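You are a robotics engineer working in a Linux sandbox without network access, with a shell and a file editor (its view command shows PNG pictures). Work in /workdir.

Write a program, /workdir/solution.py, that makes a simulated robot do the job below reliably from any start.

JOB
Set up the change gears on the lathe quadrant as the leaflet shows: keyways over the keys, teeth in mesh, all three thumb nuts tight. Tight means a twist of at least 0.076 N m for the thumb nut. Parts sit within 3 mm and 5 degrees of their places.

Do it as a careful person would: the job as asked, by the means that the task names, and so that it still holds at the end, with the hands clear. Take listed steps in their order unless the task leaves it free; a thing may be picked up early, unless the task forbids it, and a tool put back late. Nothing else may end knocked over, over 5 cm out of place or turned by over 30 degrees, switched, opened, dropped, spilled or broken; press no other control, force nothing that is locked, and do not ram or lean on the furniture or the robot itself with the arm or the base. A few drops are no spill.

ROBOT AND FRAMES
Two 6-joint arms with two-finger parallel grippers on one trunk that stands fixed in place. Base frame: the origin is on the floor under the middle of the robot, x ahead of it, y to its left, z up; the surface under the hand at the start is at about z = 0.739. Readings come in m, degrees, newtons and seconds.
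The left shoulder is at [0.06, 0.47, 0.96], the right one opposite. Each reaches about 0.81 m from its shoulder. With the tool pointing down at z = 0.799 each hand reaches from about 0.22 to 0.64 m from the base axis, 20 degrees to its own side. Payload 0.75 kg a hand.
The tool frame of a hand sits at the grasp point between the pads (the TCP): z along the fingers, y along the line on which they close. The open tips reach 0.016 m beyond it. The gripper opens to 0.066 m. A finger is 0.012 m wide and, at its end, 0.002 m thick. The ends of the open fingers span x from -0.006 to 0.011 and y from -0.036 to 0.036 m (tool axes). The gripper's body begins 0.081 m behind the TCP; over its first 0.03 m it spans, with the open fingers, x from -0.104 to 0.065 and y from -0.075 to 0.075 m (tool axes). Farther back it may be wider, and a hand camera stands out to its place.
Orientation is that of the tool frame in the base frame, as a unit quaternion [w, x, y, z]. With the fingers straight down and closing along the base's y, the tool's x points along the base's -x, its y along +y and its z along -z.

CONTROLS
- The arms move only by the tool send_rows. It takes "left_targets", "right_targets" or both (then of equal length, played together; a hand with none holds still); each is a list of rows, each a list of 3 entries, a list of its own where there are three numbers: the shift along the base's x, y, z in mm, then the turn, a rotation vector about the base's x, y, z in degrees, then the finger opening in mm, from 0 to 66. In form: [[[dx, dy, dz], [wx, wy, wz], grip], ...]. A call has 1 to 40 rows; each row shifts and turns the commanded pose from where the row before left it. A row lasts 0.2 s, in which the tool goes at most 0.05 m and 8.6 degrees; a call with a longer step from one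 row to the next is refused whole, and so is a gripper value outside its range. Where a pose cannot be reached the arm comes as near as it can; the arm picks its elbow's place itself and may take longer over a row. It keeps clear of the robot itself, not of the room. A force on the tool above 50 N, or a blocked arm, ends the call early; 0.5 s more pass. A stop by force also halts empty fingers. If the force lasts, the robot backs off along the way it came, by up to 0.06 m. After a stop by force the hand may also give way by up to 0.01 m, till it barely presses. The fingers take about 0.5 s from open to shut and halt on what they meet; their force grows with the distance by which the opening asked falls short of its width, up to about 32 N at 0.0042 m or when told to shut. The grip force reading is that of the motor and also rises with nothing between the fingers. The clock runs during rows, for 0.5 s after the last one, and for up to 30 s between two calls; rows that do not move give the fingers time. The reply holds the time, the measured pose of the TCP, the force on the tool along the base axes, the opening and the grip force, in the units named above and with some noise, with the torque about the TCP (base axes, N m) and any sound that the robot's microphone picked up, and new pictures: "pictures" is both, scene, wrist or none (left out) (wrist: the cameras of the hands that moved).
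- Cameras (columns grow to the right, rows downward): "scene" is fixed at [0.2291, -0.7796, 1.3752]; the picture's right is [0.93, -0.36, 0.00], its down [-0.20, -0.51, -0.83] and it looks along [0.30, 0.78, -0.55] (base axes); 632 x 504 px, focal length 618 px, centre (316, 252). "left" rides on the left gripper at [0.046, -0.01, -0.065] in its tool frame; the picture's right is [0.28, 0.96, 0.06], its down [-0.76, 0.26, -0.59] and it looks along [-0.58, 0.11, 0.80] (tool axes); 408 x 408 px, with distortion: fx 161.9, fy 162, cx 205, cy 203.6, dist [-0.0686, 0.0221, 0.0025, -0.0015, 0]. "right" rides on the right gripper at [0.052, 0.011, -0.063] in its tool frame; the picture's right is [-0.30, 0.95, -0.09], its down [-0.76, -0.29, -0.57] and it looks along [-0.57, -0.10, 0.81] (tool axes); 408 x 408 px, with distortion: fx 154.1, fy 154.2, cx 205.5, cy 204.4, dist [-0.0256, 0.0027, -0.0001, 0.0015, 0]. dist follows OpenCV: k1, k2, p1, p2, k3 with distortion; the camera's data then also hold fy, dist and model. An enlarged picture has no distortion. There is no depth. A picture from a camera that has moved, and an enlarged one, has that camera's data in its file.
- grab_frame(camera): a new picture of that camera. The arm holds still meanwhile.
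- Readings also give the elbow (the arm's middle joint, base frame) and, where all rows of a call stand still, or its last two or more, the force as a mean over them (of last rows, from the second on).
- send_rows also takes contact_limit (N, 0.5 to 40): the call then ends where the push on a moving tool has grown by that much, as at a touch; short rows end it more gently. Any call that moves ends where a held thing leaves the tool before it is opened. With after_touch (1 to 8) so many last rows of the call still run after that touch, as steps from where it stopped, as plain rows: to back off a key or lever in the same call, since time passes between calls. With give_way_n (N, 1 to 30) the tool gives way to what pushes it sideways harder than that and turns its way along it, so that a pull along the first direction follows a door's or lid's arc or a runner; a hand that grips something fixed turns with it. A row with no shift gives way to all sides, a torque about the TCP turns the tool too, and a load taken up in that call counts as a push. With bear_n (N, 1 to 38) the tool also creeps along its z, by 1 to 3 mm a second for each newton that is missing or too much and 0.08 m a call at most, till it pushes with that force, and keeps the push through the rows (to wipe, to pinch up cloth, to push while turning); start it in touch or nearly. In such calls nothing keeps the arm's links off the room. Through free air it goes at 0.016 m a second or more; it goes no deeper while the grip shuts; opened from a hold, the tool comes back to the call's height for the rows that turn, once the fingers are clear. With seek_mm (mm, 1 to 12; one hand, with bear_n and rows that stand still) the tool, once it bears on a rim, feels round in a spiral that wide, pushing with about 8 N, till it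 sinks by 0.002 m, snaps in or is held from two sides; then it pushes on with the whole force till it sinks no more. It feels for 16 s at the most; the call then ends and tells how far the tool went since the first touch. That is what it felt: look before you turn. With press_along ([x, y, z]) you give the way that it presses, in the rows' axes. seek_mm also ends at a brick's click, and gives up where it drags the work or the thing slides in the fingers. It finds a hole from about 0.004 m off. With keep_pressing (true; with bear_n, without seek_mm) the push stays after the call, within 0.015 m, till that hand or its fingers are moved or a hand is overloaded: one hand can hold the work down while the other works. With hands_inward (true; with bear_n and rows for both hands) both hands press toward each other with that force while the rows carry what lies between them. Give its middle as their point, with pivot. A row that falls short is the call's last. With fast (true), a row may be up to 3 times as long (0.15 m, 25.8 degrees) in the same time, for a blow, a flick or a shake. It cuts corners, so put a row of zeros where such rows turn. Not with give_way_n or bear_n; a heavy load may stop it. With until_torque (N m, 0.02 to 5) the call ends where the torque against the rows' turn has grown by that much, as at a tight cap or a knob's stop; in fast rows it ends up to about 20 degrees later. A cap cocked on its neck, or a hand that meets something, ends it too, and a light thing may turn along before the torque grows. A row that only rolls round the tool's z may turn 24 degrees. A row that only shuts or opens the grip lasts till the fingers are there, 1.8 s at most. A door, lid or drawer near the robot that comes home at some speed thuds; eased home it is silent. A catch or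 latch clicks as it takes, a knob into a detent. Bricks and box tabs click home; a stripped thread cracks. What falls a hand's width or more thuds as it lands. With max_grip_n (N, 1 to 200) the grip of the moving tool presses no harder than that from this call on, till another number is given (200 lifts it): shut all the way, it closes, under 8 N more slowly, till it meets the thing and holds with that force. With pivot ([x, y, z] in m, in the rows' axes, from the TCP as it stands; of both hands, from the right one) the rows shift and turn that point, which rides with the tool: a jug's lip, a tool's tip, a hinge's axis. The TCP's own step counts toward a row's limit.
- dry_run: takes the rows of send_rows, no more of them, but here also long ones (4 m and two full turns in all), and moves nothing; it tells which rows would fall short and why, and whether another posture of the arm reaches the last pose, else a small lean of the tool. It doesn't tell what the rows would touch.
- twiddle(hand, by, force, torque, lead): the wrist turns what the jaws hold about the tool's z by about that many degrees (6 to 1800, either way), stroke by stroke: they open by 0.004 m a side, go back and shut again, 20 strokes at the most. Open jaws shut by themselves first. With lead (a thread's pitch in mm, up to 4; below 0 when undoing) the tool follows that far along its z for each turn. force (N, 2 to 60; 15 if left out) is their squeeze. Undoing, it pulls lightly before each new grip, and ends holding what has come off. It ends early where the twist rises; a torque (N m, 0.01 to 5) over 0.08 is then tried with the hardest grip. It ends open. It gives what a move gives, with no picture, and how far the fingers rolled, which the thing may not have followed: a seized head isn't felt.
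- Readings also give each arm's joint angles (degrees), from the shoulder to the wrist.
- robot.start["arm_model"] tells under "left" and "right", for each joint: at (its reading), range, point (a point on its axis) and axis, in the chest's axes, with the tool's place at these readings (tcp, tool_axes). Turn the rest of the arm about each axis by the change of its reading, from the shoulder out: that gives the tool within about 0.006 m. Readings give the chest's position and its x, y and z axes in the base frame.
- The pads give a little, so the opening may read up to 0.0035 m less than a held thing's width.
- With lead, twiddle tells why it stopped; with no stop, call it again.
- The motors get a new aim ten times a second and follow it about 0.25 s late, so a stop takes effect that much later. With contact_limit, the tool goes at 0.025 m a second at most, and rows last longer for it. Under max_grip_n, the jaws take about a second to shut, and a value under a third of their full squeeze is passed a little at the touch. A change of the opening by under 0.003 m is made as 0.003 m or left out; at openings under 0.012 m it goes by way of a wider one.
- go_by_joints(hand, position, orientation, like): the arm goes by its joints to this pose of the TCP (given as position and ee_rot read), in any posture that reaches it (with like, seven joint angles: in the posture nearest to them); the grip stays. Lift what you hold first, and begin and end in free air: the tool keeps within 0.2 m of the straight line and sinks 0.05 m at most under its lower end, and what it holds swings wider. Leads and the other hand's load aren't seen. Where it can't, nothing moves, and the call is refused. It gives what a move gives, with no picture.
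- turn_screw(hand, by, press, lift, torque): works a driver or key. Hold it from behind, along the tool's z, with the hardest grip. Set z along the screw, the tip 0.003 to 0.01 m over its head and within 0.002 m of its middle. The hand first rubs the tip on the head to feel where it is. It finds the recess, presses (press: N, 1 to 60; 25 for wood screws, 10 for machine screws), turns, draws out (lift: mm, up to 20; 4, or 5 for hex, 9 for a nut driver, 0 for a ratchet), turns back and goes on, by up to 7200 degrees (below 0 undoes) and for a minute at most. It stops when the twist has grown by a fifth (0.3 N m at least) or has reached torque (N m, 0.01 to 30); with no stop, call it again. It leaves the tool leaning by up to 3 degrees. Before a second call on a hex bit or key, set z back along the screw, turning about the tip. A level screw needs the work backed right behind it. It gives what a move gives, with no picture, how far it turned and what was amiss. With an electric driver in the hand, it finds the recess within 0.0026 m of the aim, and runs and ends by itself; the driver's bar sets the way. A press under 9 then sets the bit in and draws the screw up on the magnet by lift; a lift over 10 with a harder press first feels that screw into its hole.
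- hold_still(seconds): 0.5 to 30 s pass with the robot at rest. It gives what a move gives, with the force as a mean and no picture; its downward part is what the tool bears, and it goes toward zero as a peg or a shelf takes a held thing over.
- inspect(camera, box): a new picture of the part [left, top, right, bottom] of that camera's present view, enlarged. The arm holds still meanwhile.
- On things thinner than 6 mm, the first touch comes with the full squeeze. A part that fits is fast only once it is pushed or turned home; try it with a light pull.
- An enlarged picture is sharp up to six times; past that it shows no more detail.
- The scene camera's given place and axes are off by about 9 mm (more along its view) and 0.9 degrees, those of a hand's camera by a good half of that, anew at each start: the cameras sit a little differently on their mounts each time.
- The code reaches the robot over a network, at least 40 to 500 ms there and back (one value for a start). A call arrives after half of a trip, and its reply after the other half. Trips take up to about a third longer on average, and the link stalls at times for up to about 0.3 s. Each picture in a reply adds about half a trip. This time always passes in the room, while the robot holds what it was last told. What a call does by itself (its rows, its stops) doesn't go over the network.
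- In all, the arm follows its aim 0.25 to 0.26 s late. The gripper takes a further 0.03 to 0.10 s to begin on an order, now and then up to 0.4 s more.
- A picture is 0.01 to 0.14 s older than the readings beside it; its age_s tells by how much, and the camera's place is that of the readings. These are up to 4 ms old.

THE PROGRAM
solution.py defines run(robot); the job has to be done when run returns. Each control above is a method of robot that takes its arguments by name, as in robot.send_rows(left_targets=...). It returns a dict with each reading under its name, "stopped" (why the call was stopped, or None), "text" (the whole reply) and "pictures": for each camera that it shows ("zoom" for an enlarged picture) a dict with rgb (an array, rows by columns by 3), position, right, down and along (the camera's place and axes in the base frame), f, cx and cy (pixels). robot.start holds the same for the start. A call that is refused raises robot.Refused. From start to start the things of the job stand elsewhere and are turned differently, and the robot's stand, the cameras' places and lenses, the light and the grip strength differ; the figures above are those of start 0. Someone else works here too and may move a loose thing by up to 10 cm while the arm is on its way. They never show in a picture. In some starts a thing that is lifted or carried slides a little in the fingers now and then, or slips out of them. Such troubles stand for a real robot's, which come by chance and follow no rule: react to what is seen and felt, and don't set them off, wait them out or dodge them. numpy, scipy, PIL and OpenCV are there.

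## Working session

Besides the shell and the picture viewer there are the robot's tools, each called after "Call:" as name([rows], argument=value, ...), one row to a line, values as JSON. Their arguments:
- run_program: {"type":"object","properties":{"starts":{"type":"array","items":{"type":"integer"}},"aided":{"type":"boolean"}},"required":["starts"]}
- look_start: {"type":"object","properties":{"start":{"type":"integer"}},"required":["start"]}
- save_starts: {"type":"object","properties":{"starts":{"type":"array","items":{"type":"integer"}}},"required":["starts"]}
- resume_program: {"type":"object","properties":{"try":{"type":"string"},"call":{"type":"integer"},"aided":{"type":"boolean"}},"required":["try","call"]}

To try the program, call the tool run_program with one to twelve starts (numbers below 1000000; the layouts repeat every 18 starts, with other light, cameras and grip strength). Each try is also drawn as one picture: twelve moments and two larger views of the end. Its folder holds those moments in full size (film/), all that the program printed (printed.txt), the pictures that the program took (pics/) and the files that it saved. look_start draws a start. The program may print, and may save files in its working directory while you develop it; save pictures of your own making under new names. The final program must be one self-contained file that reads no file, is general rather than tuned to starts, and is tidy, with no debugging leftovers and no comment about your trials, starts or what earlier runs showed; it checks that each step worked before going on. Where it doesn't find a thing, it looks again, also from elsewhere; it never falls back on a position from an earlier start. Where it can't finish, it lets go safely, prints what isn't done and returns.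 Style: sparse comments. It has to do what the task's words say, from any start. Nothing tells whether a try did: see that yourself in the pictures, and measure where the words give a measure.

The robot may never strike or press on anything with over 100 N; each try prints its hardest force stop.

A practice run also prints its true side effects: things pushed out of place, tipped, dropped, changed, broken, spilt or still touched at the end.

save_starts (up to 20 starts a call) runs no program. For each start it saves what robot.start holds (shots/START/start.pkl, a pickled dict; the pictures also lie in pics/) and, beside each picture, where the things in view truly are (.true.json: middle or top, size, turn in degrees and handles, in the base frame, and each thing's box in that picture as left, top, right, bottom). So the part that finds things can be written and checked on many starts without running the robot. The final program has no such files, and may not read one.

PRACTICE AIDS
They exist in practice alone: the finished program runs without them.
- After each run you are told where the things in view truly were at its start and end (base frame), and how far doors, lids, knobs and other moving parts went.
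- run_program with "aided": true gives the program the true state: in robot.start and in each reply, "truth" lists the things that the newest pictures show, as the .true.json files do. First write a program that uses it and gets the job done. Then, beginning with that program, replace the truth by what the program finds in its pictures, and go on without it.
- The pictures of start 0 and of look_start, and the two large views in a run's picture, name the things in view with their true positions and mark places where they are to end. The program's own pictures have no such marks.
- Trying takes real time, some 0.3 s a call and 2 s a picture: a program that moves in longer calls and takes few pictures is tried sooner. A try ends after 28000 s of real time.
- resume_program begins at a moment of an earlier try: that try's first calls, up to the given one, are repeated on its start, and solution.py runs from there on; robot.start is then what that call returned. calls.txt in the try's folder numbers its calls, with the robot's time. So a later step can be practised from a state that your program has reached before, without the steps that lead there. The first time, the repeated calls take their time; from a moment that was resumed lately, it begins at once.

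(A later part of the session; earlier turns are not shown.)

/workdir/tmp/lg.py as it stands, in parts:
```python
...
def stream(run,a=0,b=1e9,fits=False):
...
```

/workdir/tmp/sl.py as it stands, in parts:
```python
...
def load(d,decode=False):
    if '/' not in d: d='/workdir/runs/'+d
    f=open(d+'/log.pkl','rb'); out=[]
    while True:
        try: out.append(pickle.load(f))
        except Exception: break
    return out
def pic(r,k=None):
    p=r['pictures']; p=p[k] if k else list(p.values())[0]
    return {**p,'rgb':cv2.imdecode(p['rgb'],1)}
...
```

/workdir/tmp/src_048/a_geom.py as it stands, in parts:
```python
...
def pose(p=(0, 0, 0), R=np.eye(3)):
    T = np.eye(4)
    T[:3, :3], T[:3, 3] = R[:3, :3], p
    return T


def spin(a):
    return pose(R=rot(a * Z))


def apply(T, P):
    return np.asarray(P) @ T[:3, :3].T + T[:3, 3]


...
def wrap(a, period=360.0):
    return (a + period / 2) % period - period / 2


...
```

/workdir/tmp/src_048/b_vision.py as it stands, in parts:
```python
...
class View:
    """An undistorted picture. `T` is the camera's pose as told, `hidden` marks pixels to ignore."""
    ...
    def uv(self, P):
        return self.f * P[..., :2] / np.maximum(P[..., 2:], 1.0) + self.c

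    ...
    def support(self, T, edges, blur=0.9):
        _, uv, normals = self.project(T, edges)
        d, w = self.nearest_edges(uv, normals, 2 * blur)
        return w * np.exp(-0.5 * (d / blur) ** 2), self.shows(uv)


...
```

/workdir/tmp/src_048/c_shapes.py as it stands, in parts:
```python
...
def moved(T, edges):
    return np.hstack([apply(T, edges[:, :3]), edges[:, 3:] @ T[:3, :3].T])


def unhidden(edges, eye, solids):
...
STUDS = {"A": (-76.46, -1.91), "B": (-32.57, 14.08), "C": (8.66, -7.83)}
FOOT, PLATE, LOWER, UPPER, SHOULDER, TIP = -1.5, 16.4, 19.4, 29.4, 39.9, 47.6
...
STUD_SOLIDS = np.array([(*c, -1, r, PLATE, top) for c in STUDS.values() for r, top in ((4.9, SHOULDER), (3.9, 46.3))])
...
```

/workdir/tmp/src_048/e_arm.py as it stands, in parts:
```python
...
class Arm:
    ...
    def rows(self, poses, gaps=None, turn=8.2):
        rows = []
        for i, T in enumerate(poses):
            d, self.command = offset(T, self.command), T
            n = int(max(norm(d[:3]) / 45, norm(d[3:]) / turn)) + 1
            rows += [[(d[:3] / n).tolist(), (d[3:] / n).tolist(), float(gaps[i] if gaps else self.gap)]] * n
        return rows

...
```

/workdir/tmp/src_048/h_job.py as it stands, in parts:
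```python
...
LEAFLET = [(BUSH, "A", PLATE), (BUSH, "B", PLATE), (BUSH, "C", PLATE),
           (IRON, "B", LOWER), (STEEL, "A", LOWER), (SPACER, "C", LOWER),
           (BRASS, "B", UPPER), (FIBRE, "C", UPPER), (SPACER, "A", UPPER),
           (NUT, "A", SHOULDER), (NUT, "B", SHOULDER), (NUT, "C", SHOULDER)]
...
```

View /workdir/tmp/leaf.png

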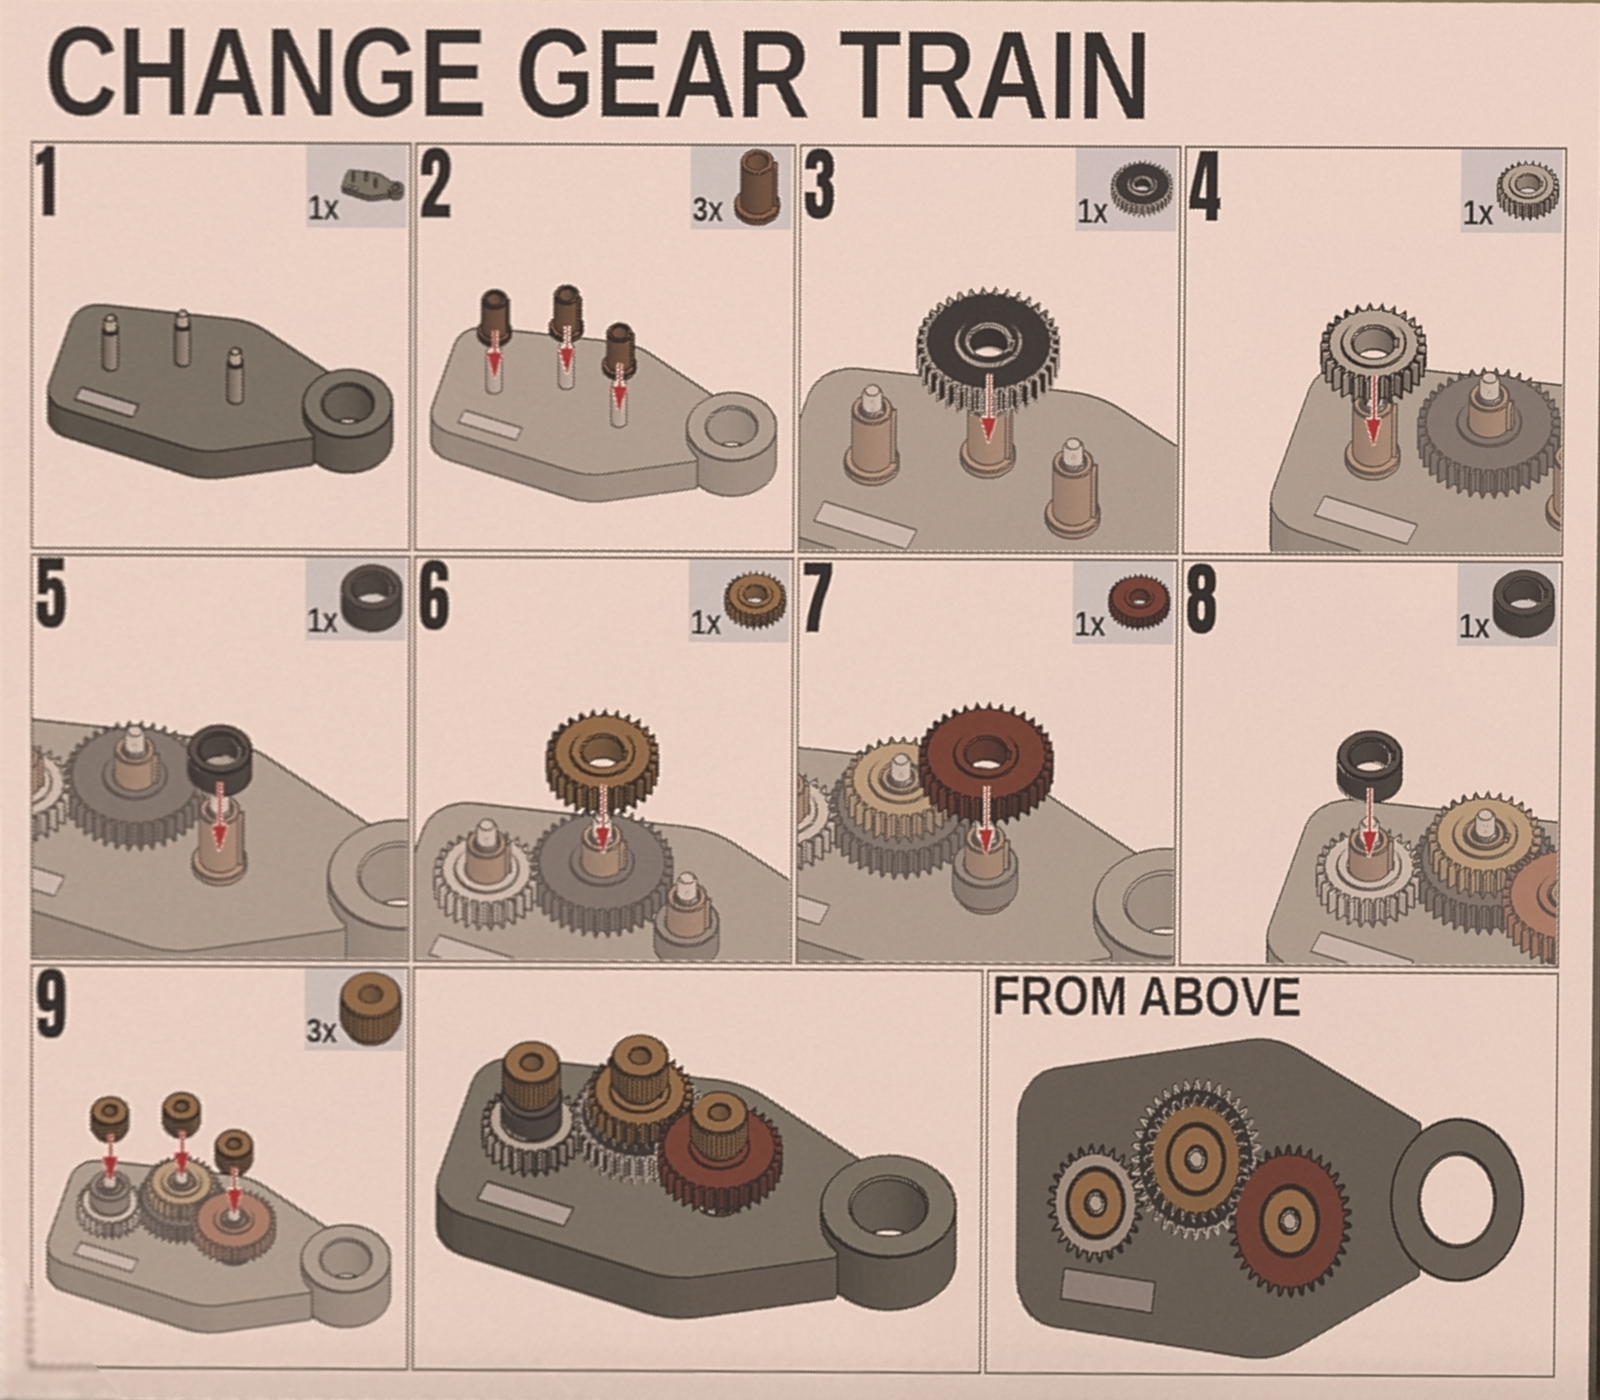

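```bash
cd /workdir && cat src/f_bench.py
```

```text
from e_arm import *
#---


# ---------------------------------------------------------------- finding the things on the table

TABLE, BOARD, PEG = 739, 12, 20
STAND = (165, 845)  # front and top of the robot's stand
REACH = 735
MATCH = 0.33
KIT = [BUSH] * 3 + GEARS + [SPACER] * 2 + [NUT] * 3
PATCHES = list(itertools.product((260, 440, 620), (-440, -220, 0, 220, 440)))
CELL = 4
CELLS = np.stack(np.meshgrid(np.arange(160, 760, CELL), np.arange(-640, 640, CELL), indexing="ij"), -1)


class Part(Frame):
    """`place` is "table", "hand", "stud" or, as long as it is not known, None."""
    blur = 0.005

    def __init__(self, belief, kind):
        super().__init__(belief)
        self.kind, self.points, self.place, self.key_known = kind, kind.points, None, False

    def outline(self, eye):
        return self.kind.outline(eye) if self.key_known or self.kind.teeth else self.kind.body(eye)

    @property
    def middle(self):
        return apply(self.pose, self.kind.height / 2 * Z)


class Quadrant(Frame):
    """The plate with all that has been fitted to it."""
    points = np.vstack([FOOTPRINT, FOOTPRINT + 22 * Z, STUD_RINGS[:, :3]])

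    def __init__(self, belief):
        super().__init__(belief, pose(TABLE * Z))
        self.fitted, self.found = [(BOSS, BOSS_AT)], False

    def seat(self, stud, z, turn=0.0):
        return self.pose @ pose(np.r_[STUDS[stud], z] * self.belief.scale) @ spin(turn)

    @property
    def solids(self):
        return np.vstack([STUD_SOLIDS] + [kind.solids + [x, y, 0, 0, z, z] for kind, (x, y, z) in self.fitted])

    def outline(self, eye):
        edges = [plate_outline(eye)] + [moved(pose(p), kind.body(eye - p)) for kind, p in self.fitted]
        return unhidden(np.vstack(edges), eye, self.solids)


def scan(camera, view, centre, radius, kind, tilt):
    """Likely poses of such a part in a square of the table, with their scores."""
    C, scale, found = camera.pose, camera.belief.scale, []
    n = int(22 * radius / norm(C[:3, 3] - centre)) + 1
    for cell in itertools.product((2 * np.arange(n) + 1 - n) * radius / n, repeat=2):
        P = apply(inv(C), centre + [*cell, 0])
        uv, pixels = view.uv(P), 1.45 * radius / n * view.f / max(P[2], 1)
        if P[2] < 50 or (uv < -pixels).any() or (uv > view.size + pixels).any():
            continue
        step = max(2, round((2.4 if kind.teeth else 1) * view.f / norm(C[:3, 3] - centre)))
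        reach = int(pixels / step) + 1
        for stance in kind.stances(tilt):
            p = centre + [*cell, 0] + stance[:3, 3] * scale
            T = pose(apply(inv(C), p) / scale, inv(C) @ stance)
            edges = kind.sketch(inv(T)[:3, 3])
            _, score, _, at = cv2.minMaxLoc(slide(view, T, edges[::1 + len(edges) // 160], reach, step))
            ray = C[:3, :3] @ view.rays(view.uv(T[:3, 3]) + (np.array(at) - reach) * step)
            found.append((score, pose(C[:3, 3] + ray * (p[2] - C[2, 3]) / ray[2], stance)))
    return sorted(found, key=lambda f: -f[0])


def sight_point(eye, p, z):
    """Where the line of sight through `p` is at that height."""
    return eye + (p - eye) * (z - eye[2]) / (p[2] - eye[2])


def distinct(points, distance):
    kept = []
    for p in points:
        if all(norm(p - other) > distance for other in kept):
            kept.append(p)
    return kept


def likeness(kind, fit):
    """Above MATCH where the fit shows such a part: a gear by its teeth, the rest by edges running every way."""
    view = fit.view
    if kind.teeth:
        hits, shown = view.support(fit.T, kind.marks[len(kind.key):])
        return hits.sum() / max(shown.sum(), 40) * (angle(fit.T[:3, 2], -fit.T[:3, 3]) < 72)
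    edges = kind.body(inv(fit.T)[:3, 3])
    hits, shown = view.support(fit.T, edges, max(0.25 * view.f / norm(fit.T[:3, 3]), 0.9))
    share = (view.project(fit.T, edges)[2] @ circle(1, 0)[:8, :2].T) ** 2
    return min(hits.sum() / max(shown.sum(), 0.4 * len(edges)), *(hits @ share + 2) / (shown @ share + 5.5))


def knurled(fit):
    """How much of a nut's knurl the picture shows, which is most from the side."""
    view, ribs = fit.view, KNURL[KNURL[:, :2] @ unit(inv(fit.T)[:3, 3])[:2] > 6]
    reach = max(0.9 * view.f / norm(fit.T[:3, 3]), 2)
    return view.nearest_edges(*view.project(fit.T, ribs)[1:], reach)[1].sum() / 40 if len(ribs) else 0


def keyed(kind, fit, margin=0.0):
    """The fitted pose, turned to where the picture best shows the key, and how clearly it does."""
    scored = []
    for turn in wrap(np.arange(0, 360, 360 / (kind.teeth or 240))):
        T = fit.T @ spin(turn)
        edges = unhidden(kind.key, inv(T)[:3, 3], kind.solids)
        hits, shown = fit.view.support(T, edges) if len(edges) else (0, 0)
        scored.append((np.sum(hits - 0.3 * shown) + margin * (turn == 0) - 1e-4 * abs(turn), turn))
    best, turn = max(scored)
    rival = max(score for score, other in scored if abs(wrap(other - turn)) > 9)
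    trace("keyed", kind.name, turn, best, rival)
    return fit.T @ spin(turn), best - rival


def rectangle_gap(P, x, y, turn, length):
    """Distance from the outline of a board, below zero inside it."""
    d = abs((P - [x, y]) @ spin(turn)[:2, :2]) - length * np.array([1, 0.785]) / 2
    return norm(np.maximum(d, 0), axis=-1) + np.minimum(d.max(-1), 0)


def fit_board(wood):
    """The rectangle that takes in the most cells of wood (1) and the fewest of table (-1)."""
    centre = CELLS[cv2.minMaxLoc(cv2.blur(wood, (45, 45), borderType=cv2.BORDER_CONSTANT))[3][::-1]]
    near = norm(CELLS - centre, axis=2) < 250
    fits = [minimize(lambda board: wood[near] @ np.tanh(rectangle_gap(CELLS[near], *board) / 6), [*centre, turn, 270],
                     bounds=[(None, None)] * 3 + [(240, 295)], tol=1e-5) for turn in (0, 45, 90, 135)]
    return min(fits, key=lambda fit: fit.fun).x


class Bench:
    """The robot's picture of the table."""

    def __init__(self, robot):
        self.belief = Belief()
        self.arms = [Arm(robot, side, self.belief) for side in ("left", "right")]
        self.scene = Camera(robot, "scene", self.belief)
        self.quadrant = Quadrant(self.belief)
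        self.parts = [Part(self.belief, kind) for kind in KIT]
        self.board_map, self.pegs = None, []

    @property
    def table(self):
        return self.quadrant.pose[2, 3] + FOOT

    @property
    def missing(self):
        return [part for part in self.parts if not part.place]

    def rate(self, camera, kind, fit):
        """The likeness of a loose part, or 0 where a bare peg of a board fits the picture better."""
        score, top = likeness(kind, fit), apply(camera.to_base(fit.T), kind.height / 2 * Z) + kind.height / 2 * Z
        if kind.teeth or norm(top - self.quadrant.seat("B", UPPER)[:3, 3]) < 90:
            return score
        score += 0.15 * knurled(fit) if kind is NUT else 0
        T = camera.to_view(pose(sight_point(camera.pose[:3, 3], top, self.table + PEG) - (PEG - BOARD) * Z))
        rivals = (locate(fit.view, peg.body, T, spread(T, 2, 2, 1, 0.03 * norm(T[:3, 3])), 6, 2) for peg in PEGS)
        return 0 if score > MATCH and any(rival.merit > fit.merit + 0.06 for rival in rivals) else score

    def look(self, camera, thing, tries=12):
        """Measures the thing where it is expected. Gives the fit, or None if it is not there."""
        _, cov = self.belief.predict(camera, None, thing)
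        margin = 3 + 3 * np.sqrt(min(cov[0, 0], cov[1, 1]))
        view = camera.snap(apply(thing.pose, thing.points * self.belief.scale), margin)
        if camera.arm and camera.arm.part:
            view.hide(view.uv(apply(camera.to_view(camera.arm.pose @ camera.arm.hold), camera.arm.part.points)))
        guess, cov = self.belief.predict(camera, view.q, thing)
        fit = locate(view, thing.outline, guess, 1.5 * cov + spread(guess, 1, 0.5, 0.5), tries)
        score = fit.score * min(fit.seen / 0.2, 0.9) if thing is self.quadrant else self.rate(camera, thing.kind, fit)
        trace("look", camera, thing, fit, score, guess)
        if score < MATCH:
            return None
        self.belief.observe(camera, thing, fit)
        return fit

    def find_quadrant(self, camera, centre, radius):
        centre, found = np.r_[centre, TABLE], []
        view = camera.snap(around(centre, [radius + 30, radius + 30, 20]))
        for boss in distinct([T[:3, 3] for _, T in scan(camera, view, centre, radius, BOSS, 0)], 30)[:4]:
            for turn in range(0, 360, 4):
                T = camera.to_view(pose(boss) @ spin(turn) @ pose(-BOSS_AT * self.belief.scale))
                found.append((slide(view, T, self.quadrant.outline(inv(T)[:3, 3])[::3], 3, 4).max(), T))
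        found.sort(key=lambda f: -f[0])
        fits = [locate(view, self.quadrant.outline, T, spread(T, 6, 2, 3, 0.05 * norm(T[:3, 3])), 40)
                for _, T in found[:4]]
        best = max(fits, key=lambda fit: fit.merit, default=None)
        if not best or best.score < 0.35:
            return False
        T = camera.to_base(best.T)
        self.quadrant.put(pose(sight_point(camera.pose[:3, 3], T[:3, 3], TABLE), spin(heading(T[:3, 0]))), 20, 9, 5)
        self.belief.observe(camera, self.quadrant, best)
        self.quadrant.found = bool(self.look(camera, self.quadrant))
        return self.quadrant.found

    def snap_unknown(self, camera, points, margin=0.0):
        """A picture in which the things that are already known are ignored."""
        view, Q = camera.snap(points, margin), camera.to_view(self.quadrant.pose)
        known = [(part.kind, camera.to_view(part.pose)) for part in self.parts if part.place == "table"]
        known += [(PEGS[1], camera.to_view(T)) for T in self.pegs]
        for kind, T in known + [(kind, Q @ pose(p)) for kind, p in self.quadrant.fitted]:
            if T[2, 3] > 50:
                view.hide(view.uv(apply(T, kind.points * 0.9)))
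        return view

    def identify(self, camera, spot, kinds):
        """The kind of the part at this spot, if any, with its tilt and fit."""
        view, results = self.snap_unknown(camera, [spot + 8 * Z], 48), []
        for kind in kinds:
            for tilt in (0, 20) if kind.teeth else (0, 30, 60, 90, 180)[:5 - (kind is SPACER)]:
                for _, T in scan(camera, view, spot, 12, kind, tilt)[:1 + (tilt == 90)]:
                    T = camera.to_view(T)
                    cov = spread(T, 1.5, 10 if tilt % 180 else 1, 4, 12)
                    fit = locate(view, kind.outline if kind.teeth else kind.body, T, cov, 20, 2)
                    score = self.rate(camera, kind, fit)
                    if score > MATCH + 0.07 * (kind not in GEARS):
                        results.append((score + (kind in GEARS) + 0.05 * (tilt == 0), kind, tilt, fit))
        trace("identify", camera, spot, *max(results, key=lambda r: r[0], default=(0,)))
        return max(results, key=lambda r: r[0], default=[None] * 4)[1:]

    def search(self, camera, patches, radius=110):
        """Looks in these squares of the table for the parts whose place is not known."""
        wanted, proposals, spots = [part.kind for part in self.missing], {}, []
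        eye, level = camera.pose[:3, 3], self.table + BOARD
        for centre in (np.r_[patch, level] for patch in patches if wanted):
            view = self.snap_unknown(camera, around(centre, [radius + 25, radius + 25, 20]))
            for kind in dict.fromkeys(wanted):
                for tilt in (0, 80) if kind in (BUSH, NUT) else (0,):
                    proposals.setdefault((kind, tilt), []).extend(scan(camera, view, centre, radius, kind, tilt))
        for (kind, tilt), found in proposals.items():
            found = sorted((f for f in found if f[0] > 0.07 and self.within_reach(f[1][:3, 3])), key=lambda f: -f[0])
            places = distinct([np.r_[apply(T, kind.height / 2 * Z)[:2], level] for _, T in found[:150]], 20)
            spots += [(i + tilt / 25, p) for i, p in enumerate(places[:len(wanted) + 5])]
        for spot in distinct([p for _, p in sorted(spots, key=lambda s: s[0])], 10):
            missing = {part.kind: part for part in self.missing}
            if not missing or self.taken(eye, spot + 8 * Z):
                continue
            kind, tilt, fit = self.identify(camera, spot, GEARS + [kind for kind in missing if not kind.teeth])
            if kind in missing and not self.taken(eye, apply(camera.to_base(fit.T), kind.height / 2 * Z)):
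                T, part = camera.to_base(fit.T), missing[kind]
                rest = self.table + kind.stances(tilt)[0][2, 3] + (BOARD / 2 if kind in (BUSH, NUT) else PEG)
                part.put(pose(sight_point(eye, T[:3, 3], rest), T), 20, 8, 5, 5)
                self.belief.observe(camera, part, fit)
                part.place, part.key_known = "table", False

    def search_quadrant(self, camera, part):
        """Looks for a part that has fallen on the quadrant, where it may lie at any height and tilt."""
        kind, found, best = part.kind, [], (MATCH + 0.07, None)

        def snap(points, margin):
            view, Q = camera.snap(points, margin), camera.to_view(self.quadrant.pose)
            view.hide_edges(Q, self.quadrant.outline(inv(Q)[:3, 3]), 1)
            return view

        tilts = (0, 25, 50) if kind.teeth else (0, 30, 60) if kind is SPACER else range(0, 181, 30)
        for stud in STUDS:
            centre = self.quadrant.seat(stud, 0)[:3, 3]
            view = snap([centre + 30 * Z], 80)
            for rise, tilt in itertools.product((0, PLATE, UPPER, SHOULDER + 3), tilts):
                found += scan(camera, view, centre + rise * Z, 50, kind, tilt)[:3]
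        for _ in range(12):
            if found:
                T = max(found, key=lambda f: f[0])[1]
                found = [f for f in found if norm(offset(f[1], T)[:3]) > 10 or angle(f[1][:3, 2], T[:3, 2]) > 35]
                view, T = snap(apply(T, kind.points), 12), camera.to_view(T)
                fit = locate(view, kind.outline if kind.teeth else kind.body, T, spread(T, 2, 10, 4, 10), 80)
                trace("identify", camera, camera.to_base(T)[:3, 3], likeness(kind, fit), kind, fit.seen, fit)
                best = max(best, (likeness(kind, fit) * min(fit.seen / 0.7, 1), fit), key=lambda b: b[0])
        if best[1]:
            part.put(camera.to_base(best[1].T), 8, 8, 5, 5)
            self.belief.observe(camera, part, best[1])
            part.place, part.key_known = "table", False

    def within_reach(self, p):
        return p[0] > STAND[0] - 15 and any(norm((p - arm.chain.shoulder)[:2]) < REACH for arm in self.arms)

    def taken(self, eye, p):
        return any(norm(sight_point(eye, p, part.middle[2]) - part.middle) < 0.5 * part.kind.radius + 9
                   for part in self.parts if part.place == "table")

    def map_boards(self, view):
        """Maps the distance to the boards, which are told from the table by their warmer colour."""
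        C = inv(self.scene.pose)
        table = np.median(view.sample(view.uv(apply(C @ self.quadrant.pose, FOOTPRINT * [1.15, 1.7, 1]))), axis=0)
        uv = view.uv(apply(C, [np.insert(CELLS * 1.0, 2, self.table + z, 2) for z in (0, BOARD)]))
        wood = view.shows(uv).all(0) * np.sign(((view.sample(uv) - table) @ [0, 1, 0.5]).min(0) - 0.3)
        first = rectangle_gap(CELLS, *fit_board(wood))
        self.board_map = np.minimum(first, rectangle_gap(CELLS, *fit_board(np.where(first < 10, -1, wood)))) - 1

    def board_gap(self, P):
        i = np.clip((P[..., :2] - CELLS[0, 0]) / CELL, 0, np.array(CELLS.shape[:2]) - 1).round().astype(int)
        return self.board_map[i[..., 0], i[..., 1]]

    def obstacles(self, but=np.zeros(2), Q=None):
        """Upright cylinders (x, y, radius, top) round all things except those at `but`, with the quadrant at `Q`."""
        scale, Q = self.belief.scale, self.quadrant.pose if Q is None else Q
        plate = np.c_[RIM[::6, :2] * 0.8, np.tile([0, 14, 0, PLATE], (len(RIM[::6]), 1))]
        rows = [[*apply(Q, scale * np.r_[x, y, 0])[:2], r * scale, Q[2, 3] + top * scale]
                for x, y, _, r, _, top in np.vstack([self.quadrant.solids, plate])]
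        rows += [[*part.middle[:2], part.kind.radius * scale, apply(part.pose, part.points * scale)[:, 2].max()]
                 for part in self.parts if part.place == "table"]
        rows += [[*T[:2, 3], PEGS[1].radius, T[2, 3] + PEGS[1].height] for T in self.pegs]
        return np.array([row for row in rows if norm(row[:2] - but[:2]) > 4])

    def clearance(self, P, obstacles):
        """Room between these points and all else. A gap above a thing counts twice."""
        x, y, radius, top = obstacles.T[:, :, None]
        things = np.maximum(np.hypot(P[:, 0] - x, P[:, 1] - y) - radius, 2 * (P[:, 2] - top))
        height = P[:, 2] - self.table
        boards = np.maximum(self.board_gap(P) - 2, 2 * (height - BOARD))
        stand = np.maximum(P[:, 0] - STAND[0], P[:, 2] - STAND[1]) / 2
        return min(things.min(), boards.min(), stand.min(), 2 * height.min())

    def measure(self, camera, kind, T, shift, tilt, turn):
        """Pose of a part that is about at `T`, from one picture alone; None if it is not there."""
        view = camera.snap(apply(T, kind.points * self.belief.scale), 3 + 2 * shift)
        guess = camera.to_view(T)
        fit = locate(view, kind.outline, guess, spread(guess, shift, tilt, turn, 1.6 * shift), int(30 + 10 * tilt))
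        trace("measure", camera, kind, fit, likeness(kind, fit), guess)
        return camera.to_base(keyed(kind, fit, 3)[0]) if likeness(kind, fit) > MATCH else None

    def study(self, camera, part):
        """Measures a loose part closely. Tells whether it is clear which way its key points."""
        part.key_known = False
        leaning = angle(part.pose[:3, 2], Z) > 5
        part.loosen(2, 0.3 + 2 * leaning, 3, tilt=5 * leaning)
        fit = self.look(camera, part, 30)
        if not fit:
            part.place = None
            raise Setback(f"the {part.kind.name} is not where it was")
        if part.kind in (BUSH, NUT):
            T = fit.T @ pose(part.kind.height * Z, rot(180 * X))
            flipped = locate(fit.view, part.outline, T, spread(T, 2, 3, 3, 4), 40)
            trace("flip", fit.merit, flipped.merit)
            if flipped.merit > fit.merit:
                fit = flipped
                part.put(camera.to_base(fit.T), 3, 3, 5, 3)
                self.belief.observe(camera, part, fit)
        key, clarity = keyed(part.kind, fit)
        T = part.pose @ spin(heading((inv(part.pose) @ camera.to_base(key))[:3, 0]))
        part.loosen(0, 0, 1, level(T) if angle(T[:3, 2], Z) < 5 else T)
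        part.key_known = True
        return part.kind is NUT or clarity > 3

    def see_fingers(self, arm):
        """Measures where the fingers are before the hand's camera. Tells whether they were seen well."""
        for gap in (30, 66):
            arm.grip(gap, gap)
            edges = finger_outline(arm.opening)
            view = arm.camera.snap(apply(arm.pose, edges[:, :3]), 12)
            view.hidden[:] = 0
            guess, cov = self.belief.predict(arm.camera, view.q, arm)
            cov += spread(guess, 1, 0.3, 0.3)
            starts = [guess] + [pose(p, guess) for p in around(guess[:3, 3], 1.4 * np.sqrt(cov.diagonal()[:3]))]
            fit = max((locate(view, lambda eye: edges, T, cov, 20) for T in starts), key=lambda f: f.merit)
            trace("look", arm.camera, arm, fit, fit.score, guess)
            if fit.score < 0.62:
                return False
            self.belief.observe(arm.camera, arm, fit)
        return True
```

```bash
cd /workdir && cat tmp/sf.py | head -30; cat tmp/sl.py | head -40; for s in 48 49 53 54 55 56 57 58; do a=$(grep 'CK 15' runs/048_start$s/out.txt | cut -d' ' -f1); echo $s $(awk -v a=$a '$1>=a' runs/048_start$s/out.txt | grep -E ' look | hold on' | cut -c1-50 | awk '{print $1,$2,$3,($2=="hold"?$4" "$8" "$9:"")}' | head -9); done
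```

```text
from sl import *; from mont import mont
def show(run,ns,size=400,cols=4,crop=1.5,out='/workdir/tmp/a.png'):
    P={};ims=[];F={}
    for e in load(run):
        if e[0]=='fit': F.setdefault(e[1],[]).append(e[3])
        elif isinstance(e[3],dict) and e[3].get('pictures') and e[1] in ns: P[e[1]]=e[3]
    for n in ns:
        if n not in P: continue
        v=View(pic(P[n]))
        if n not in F: im=cv2.resize(v.rgb[...,::-1],None,fx=size/v.size.max(),fy=size/v.size.max()); cv2.putText(im,str(n),(3,14),0,0.45,(0,255,255),1); ims.append(im)
        for f in F.get(n,[]):
            v.hidden=cv2.imdecode(f['hidden'],0); uv=v.uv(apply(f['T'],f['edges'][:,:3]))
            ims.append(drawfit(v,f['T'],f['edges'].astype(float),crop if crop and np.ptp(uv,axis=0).max()*crop<v.size.max() else None,size,f"{n} {f['name']} {f['score']:.2f}"))
    if out: mont(ims,min(cols,len(ims)),out)
    return ims
if __name__=='__main__':
    a=sys.argv[1:]; o={}; ims=[]; runs=[]
    for x in a:
        if '=' in x: k,v=x.split('='); o[k]=eval(v)
        elif 'start' in x: runs.append((x,[]))
        elif '-' in x: p,q=x.split('-'); runs[-1][1].extend(range(int(p),int(q)+1))
        else: runs[-1][1].append(int(x))
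    for r,ns in runs: ims+=show(r,ns,out=None,**o)
    mont(ims,min(o.get('cols',4),len(ims)),'/workdir/tmp/a.png')
import pickle,cv2,sys,glob,numpy as np
sys.path[:0]=['/workdir/src','/workdir/tmp']
np.set_printoptions(precision=2,suppress=True,linewidth=220)
def load(d,decode=False):
    if '/' not in d: d='/workdir/runs/'+d
    f=open(d+'/log.pkl','rb'); out=[]
    while True:
        try: out.append(pickle.load(f))
        except Exception: break
    return out
def pic(r,k=None):
    p=r['pictures']; p=p[k] if k else list(p.values())[0]
    return {**p,'rgb':cv2.imdecode(p['rgb'],1)}
def full(r):
    return {**r,'pictures':{k:pic(r,k) for k in r['pictures']}}
def save(n,rgb): cv2.imwrite(n,rgb[...,::-1])
from c_shapes import *
KINDS={'keyed bush':BUSH,'small steel gear':STEEL,'large iron gear':IRON,'small brass gear':BRASS,'large fibre gear':FIBRE,'gear spacer':SPACER,'thumb nut':NUT}
def tpose(t): return pose([t['centre'][0]*1000,t['centre'][1]*1000,t['foot_top_z'][0]*1000],rot(t['yaw']*Z))
def drawfit(view,T,edges,crop=None,size=300,txt='',col=None):
    im=view.rgb[...,::-1].copy(); h,sh=view.support(T,edges); uv=view.uv(apply(T,edges[:,:3]))
    im[view.hidden>0]=(im[view.hidden>0]*0.6+np.array([60,0,0])).astype(np.uint8)
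    if crop:
        c=(uv.min(0)+uv.max(0))/2; r=np.ptp(uv,axis=0).max()*0.5*crop
    else: c=view.size/2; r=view.size.max()/2
    k=size/(2*r); M=np.float32([[k,0,size/2-k*c[0]],[0,k,size/2-k*c[1]]]); im=cv2.warpAffine(im,M,(size,size),flags=cv2.INTER_CUBIC)
    im=cv2.convertScaleAbs((im/255.)**0.7*255)
    for p,w,s in zip((uv-c)*k+size/2,h,sh):
        if abs(p).max()<5000: cv2.circle(im,tuple(np.int32(p*8)),7,col or ((255,0,0) if not s else (0,255,0) if w>.4 else (0,0,255)),-1,cv2.LINE_AA,3)
    cv2.putText(im,txt,(3,14),0,0.45,(0,255,255),1)
    return im
48 1578 hold on left 44.99 -90.00 1578 hold on right 20.01 90.00 1583 look left 1592 look left 1602 look right 1607 look right 1637 look left
49 1361 hold on left 19.94 -90.00 1361 hold on right 15.06 90.00 1366 look left 1368 look left 1377 look right 1381 look right 1407 look left
53 1417 hold on left 20.07 -90.00 1417 hold on right 19.97 20.00 1422 look left 1426 look left 1433 look right 1436 look right 1466 look left
54 1427 hold on left 19.95 -90.00 1427 hold on right 20.05 100.00 1432 look left 1439 look left 1448 look right 1456 look right 1486 look left
55 1249 hold on left 19.97 -90.00 1249 hold on right 20.03 90.00 1254 look left 1258 look left 1268 look right 1274 look right 1302 look left
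56 1327 hold on left 19.98 -90.00 1327 hold on right 40.01 80.00 1332 look left 1339 look left 1347 look right 1354 look right 1384 look left
57 1300 hold on left 19.98 -90.00 1300 hold on right 15.02 90.00 1305 look left 1311 look left 1318 look right 1321 look right 1350 look left
58 1387 hold on left 25.03 -90.00 1387 hold on right 24.97 90.00 1393 look left 1398 look left 1408 look right 1417 look right 1448 look left
```

```bash
cd /workdir/tmp && python3 sf.py 048_start48 1637 048_start49 1407 048_start53 1466 048_start54 1486 048_start56 1384 048_start58 1448 size=460 cols=3
```

```text
(no output)
```

View /workdir/tmp/a.png

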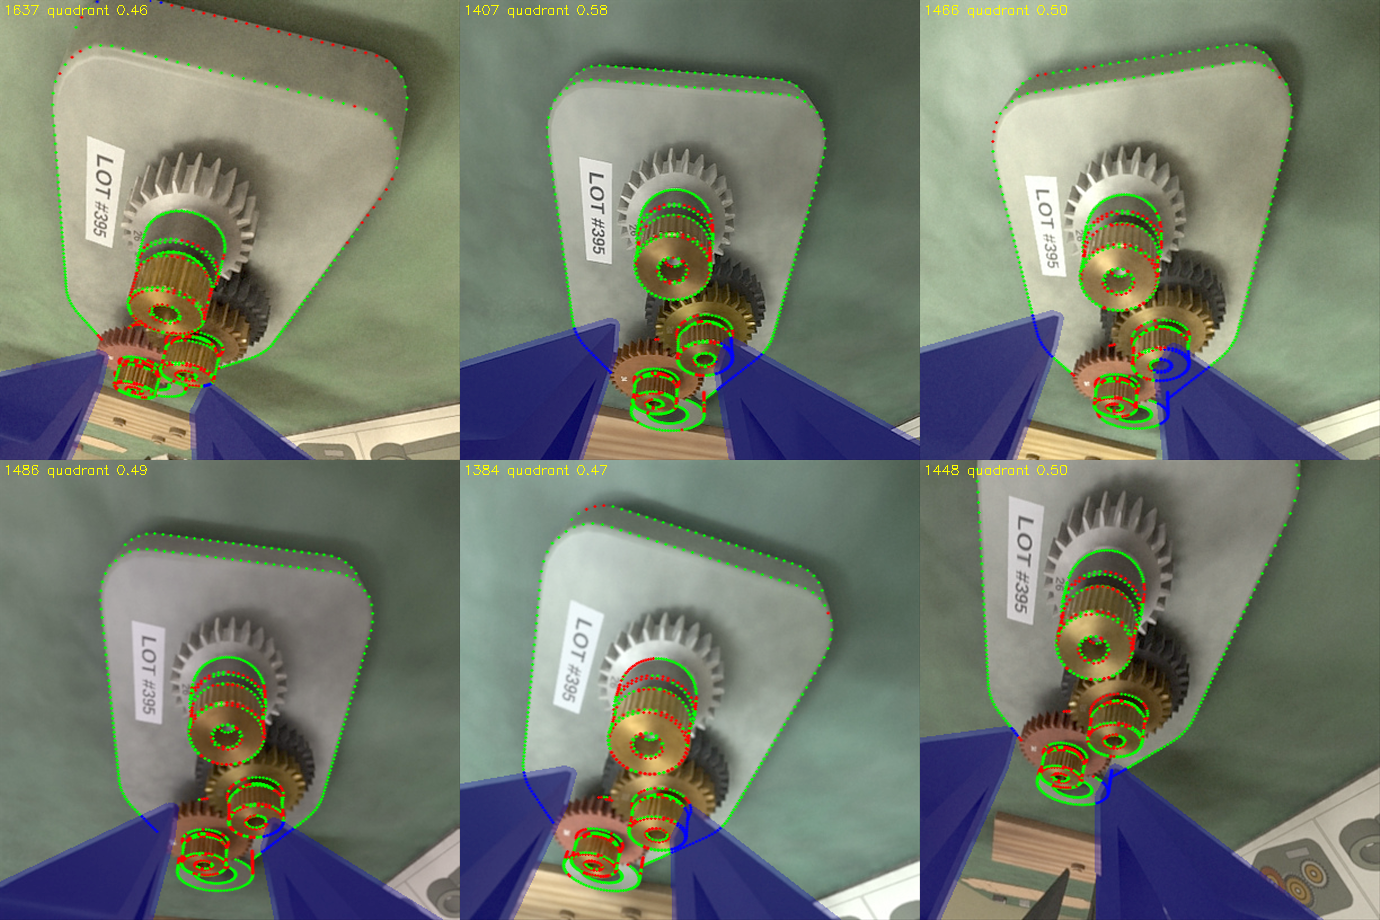

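```bash
cd /workdir/tmp && sed -n '/def support/,/^$/p;/def nearest_edges/,/^$/p' ../src/b_vision.py && cat > tz.py <<'E'
from sl import *; from lg import stream
import re
D=[]
for d in sorted(glob.glob('/workdir/runs/04[78]_*')):
    run=d.split('/')[-1]
    a=[int(l.split()[0]) for l in open(d+'/out.txt') if 'CK 15' in l]
    if not a: continue
    P={}; S=[]
    for e in stream(run,a[0],fits=True):
        if e[0]=='fit':
            if e[3]['name']=='quadrant' and e[1] in P:
                r=P[e[1]]; tr={t['name'].split()[1]:t['yaw'] for t in r['truth'] if 'yaw' in t and len(t['name'].split())>1}
                S.append((run,e[1],r,e[3],{k:wrap(tr[k]-tr['quadrant']) for k in ('steel','iron','brass','fibre') if k in tr}))
        elif e[3].get('pictures'): P[e[1]]=e[3]
    D+=[S[0],S[-1]]
pickle.dump(D,open('tz.pkl','wb'))
E
python3 tz.py; cat > tz2.py <<'E'
from sl import *
from f_bench import *
from h_job import LEAFLET
D=pickle.load(open('tz.pkl','rb'))
solids=np.vstack([STUD_SOLIDS]+[k.solids+[*STUDS[s],0,0,z,z] for k,s,z in LEAFLET])
A=np.arange(-25,25.1,.5); R=[]
for run,n,r,f,tr in D:
    v=View(pic(r)); v.hidden=cv2.imdecode(f['hidden'],0); T=f['T']; eye=inv(T)[:3,3]; o={}
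    for k,s,z in LEAFLET:
        if k.teeth:
            o[k.name.split()[0]]=np.array([v.support(T,unhidden(moved(pose([*STUDS[s],z])@spin(a),k.marks),eye,solids))[0].sum() for a in A])
    R.append((run,n,tr,o))
pickle.dump(R,open('tz2.pkl','wb'))
N=dict(steel=26,iron=36,brass=28,fibre=34)
for run,n,tr,o in R[1::2]:
    print(run[-10:],*['%s %3.0f %4.1f %2.0f/%2.0f |'%(k[:2],tr[k],wrap(A[o[k].argmax()]-tr[k],360/N[k]),o[k].max(),np.median(o[k])) for k in tr])
E
python3 tz2.py
```

```text
    def nearest_edges(self, uv, normals, reach):
        """Distance along each normal to the likeliest edge, and how clear that edge is."""
        k = np.arange(-reach - 1.5, reach + 1.6, 0.5)
        grid = uv[:, None] + normals[:, None] * k[:, None]
        along = 1.5 * np.c_[normals[:, 1], -normals[:, 0]][:, None]
        left, mid, right = (self.sample(grid + j * along) for j in (-1, 0, 1))
        profile = (left + mid + right) / 3
        slope = norm(profile[:, 2:] - profile[:, :-2], axis=2)
        askew = norm(right - left, axis=2)[:, 2:-2] / 3
        a, b, c = slope[:, :-2], slope[:, 1:-1], slope[:, 2:]
        peak = (b >= a) & (b > c)
        at = np.where(peak, k[2:-2] + 0.25 * (a - c) / np.minimum(a - 2 * b + c, -1e-9), 0)
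        clear = peak * b * b / (b * b + 0.02 ** 2 + 6 * askew ** 2)
        best = np.arange(len(uv)), (clear * np.exp(-0.5 * (at / (0.6 * reach)) ** 2)).argmax(1)
        return at[best], clear[best] * self.shows(uv)

    def support(self, T, edges, blur=0.9):
        _, uv, normals = self.project(T, edges)
        d, w = self.nearest_edges(uv, normals, 2 * blur)
        return w * np.exp(-0.5 * (d / blur) ** 2), self.shows(uv)
Traceback (most recent call last):
  File "/workdir/tmp/tz2.py", line 11, in <module>
    o[k.name.split()[0]]=np.array([v.support(T,unhidden(moved(pose([*STUDS[s],z])@spin(a),k.marks),eye,solids))[0].sum() for a in A])
                                   ~~~~~~~~~^^^^^^^^^^^^^^^^^^^^^^^^^^^^^^^^^^^^^^^^^^^^^^^^^^^^^^^^^^^^^^^^^^^
  File "/workdir/src/b_vision.py", line 88, in support
    d, w = self.nearest_edges(uv, normals, 2 * blur)
           ~~~~~~~~~~~~~~~~~~^^^^^^^^^^^^^^^^^^^^^^^
  File "/workdir/src/b_vision.py", line 75, in nearest_edges
    left, mid, right = (self.sample(grid + j * along) for j in (-1, 0, 1))
    ^^^^^^^^^^^^^^^^
  File "/workdir/src/b_vision.py", line 75, in <genexpr>
    left, mid, right = (self.sample(grid + j * along) for j in (-1, 0, 1))
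                        ~~~~~~~~~~~^^^^^^^^^^^^^^^^^^
  File "/workdir/src/b_vision.py", line 44, in sample
    out = cv2.remap(self.tone if image is None else image, grid, None, cv2.INTER_LINEAR,
cv2.error: OpenCV(4.12.0) /io/opencv/modules/imgproc/src/imgwarp.cpp:1703: error: (-215:Assertion failed) !_map1.empty() in function 'remap'
```

```bash
cd /workdir/tmp && sed -i 's/np.array(\[v.support(T,unhidden(moved(pose(\[\*STUDS\[s\],z\])@spin(a),k.marks),eye,solids))\[0\].sum() for a in A\])/np.array([v.support(T,e)[0].sum() if len(e:=unhidden(moved(pose([*STUDS[s],z])@spin(a),k.marks),eye,solids)) else 0 for a in A])/' tz2.py && python3 tz2.py
```

```text
47_start26 st   3  0.5 41/21 | ir  -2  0.0 21/17 | br  -2  0.8 29/20 | fi  -3 -1.0 17/15 |
47_start27 st   1  0.2 29/16 | ir  -1  0.5 27/18 | br  -1  0.0 30/21 | fi  -2 -0.3 22/15 |
47_start36 st   0 -0.7 51/23 | ir   1  0.0 29/22 | br  -1  1.6 34/24 | fi  -3  0.5 29/21 |
47_start39 st  -4 -0.7 43/20 | ir   3 -0.5 23/18 | br   3 -0.6 29/19 | fi  -4 -2.2  9/ 8 |
47_start40 st   1 -1.0 31/16 | ir  -1 -1.5 22/17 | br  -1 -0.4 26/20 | fi  -3 -0.3 20/17 |
47_start42 st   3  0.3 29/17 | ir  -1  0.0 21/15 | br  -1 -0.2 30/21 | fi  -3 -0.3 19/16 |
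47_start43 st   0  2.7  0/ 0 | ir  -1 -4.0  0/ 0 | br  -1  1.7  0/ 0 | fi  -3 -4.6 28/24 |
47_start46 st  -4  0.3 34/18 | ir   2  0.0 26/15 | br   1  0.9 32/21 | fi  -5 -1.7 13/10 |
47_start48 st  -3  0.3 39/21 | ir   2  2.0 14/11 | br   2 -2.4 16/15 | fi  -4 -3.3 12/11 |
47_start50 st   7  0.0 34/17 | ir  -5  1.0 24/20 | br  -5  0.4 28/21 | fi  -1  0.0 13/10 |
47_start51 st  -3  1.2 31/19 | ir   2 -0.5 26/18 | br   0 -0.4 29/19 | fi  -2 -0.3 52/30 |
48_start48 st   5  0.2 45/21 | ir  -4  1.0 20/14 | br  -3  1.1 21/16 | fi  -3  4.8 14/12 |
48_start49 st   8 -0.3 54/24 | ir  -5  0.0 25/21 | br  -5 -0.1 33/21 | fi  -1 -0.1 22/18 |
48_start53 st   0  0.8 34/17 | ir  -1  1.0 22/17 | br  -2  1.1 29/20 | fi  -3  3.7 14/13 |
48_start54 st   1  0.0 41/21 | ir  -1  0.0 19/17 | br  -1  0.5 28/21 | fi   8 -1.0  8/ 7 |
48_start55 st  -3 -0.2 44/21 | ir   3  1.0 22/18 | br   2  0.9 36/21 | fi  -5 -0.5 25/20 |
48_start56 st  -1 -0.5 35/16 | ir  -2 -0.5 18/13 | br  -1  0.6 22/18 | fi  -3 -1.4 11/ 9 |
48_start57 st   1 -0.2 48/21 | ir  -1  1.0 24/21 | br  -1 -0.5 28/19 | fi  -3 -0.7 19/15 |
48_start58 st   0 -0.5 28/16 | ir   1  0.0 25/19 | br   1 -0.5 34/20 | fi  -3 -1.7 16/13 |
48_start59 st   3  0.3 45/19 | ir  -1  1.0 20/19 | br  -2 -0.1 22/18 | fi  -2  3.5 16/15 |
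48_start62 st   0  0.0 57/23 | ir   0  0.0 29/21 | br  -1  0.5 30/22 | fi  -2 -0.2 24/16 |
48_start63 st   5 -0.3 34/22 | ir  -4  0.5 21/16 | br  -4 -1.0 35/27 | fi  -2 -0.1 40/32 |
48_start65 st  -5  0.7 34/20 | ir   3  1.5 16/14 | br   3  1.0 24/16 | fi  -5 -3.1  9/ 6 |
```

```bash
cd /workdir/tmp && sed -n 1,60p ../src/b_vision.py | grep -n -A12 'def __init__' | head -24; cat > tz3.py <<'E'
from sl import *
from f_bench import *
D=pickle.load(open('tz.pkl','rb')); rows=[]
for run,n,r,f,tr in D[1::2]:
    v=View(pic(r)); T=f['T']@pose([*STUDS['A'],LOWER+9.7])
    a=np.radians(np.arange(-150,-40,.33)); rr=np.arange(21,11,-.1)[:,None]
    P=np.stack([rr*np.cos(a),rr*np.sin(a),0*rr*a],-1); uv=v.uv(apply(T,P)).astype(np.float32)
    im=cv2.remap(v.rgb[...,::-1].copy(),uv,None,cv2.INTER_CUBIC); x=int((60+tr['steel'])/.33); im[:15,x]=(0,0,255); rows.append(im)
rows+=[0*im]*(-len(rows)%4)
cv2.imwrite('a.png',np.vstack([np.hstack(rows[i:i+4]) for i in range(0,len(rows),4)]))
E
python3 tz3.py
```

```text
10:    def __init__(self, pic):
11-        self.rgb, self.f = pic["rgb"], pic["f"]
12-        self.c = np.array([pic["cx"], pic["cy"]]) - 0.5
13-        self.size = np.array(self.rgb.shape[1::-1])
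14-        axes = np.array([pic["right"], pic["down"], pic["along"]]).T
15-        self.T = pose(np.array(pic["position"]) * 1000, Rotation.from_matrix(axes).as_matrix())
16-        self.hidden = np.zeros(self.rgb.shape[:2], np.uint8)
17-        log = cv2.log(cv2.GaussianBlur(self.rgb.astype(np.float32), (0, 0), 0.8) + 20)
18-        self.tone = cv2.transform(log, np.float32([[.3, .55, .15], [1.2, -1.2, 0], [.4, .4, -.8]]))
19-        self.maps, self.q = {}, None
20-
21-    def uv(self, P):
22-        return self.f * P[..., :2] / np.maximum(P[..., 2:], 1.0) + self.c
```

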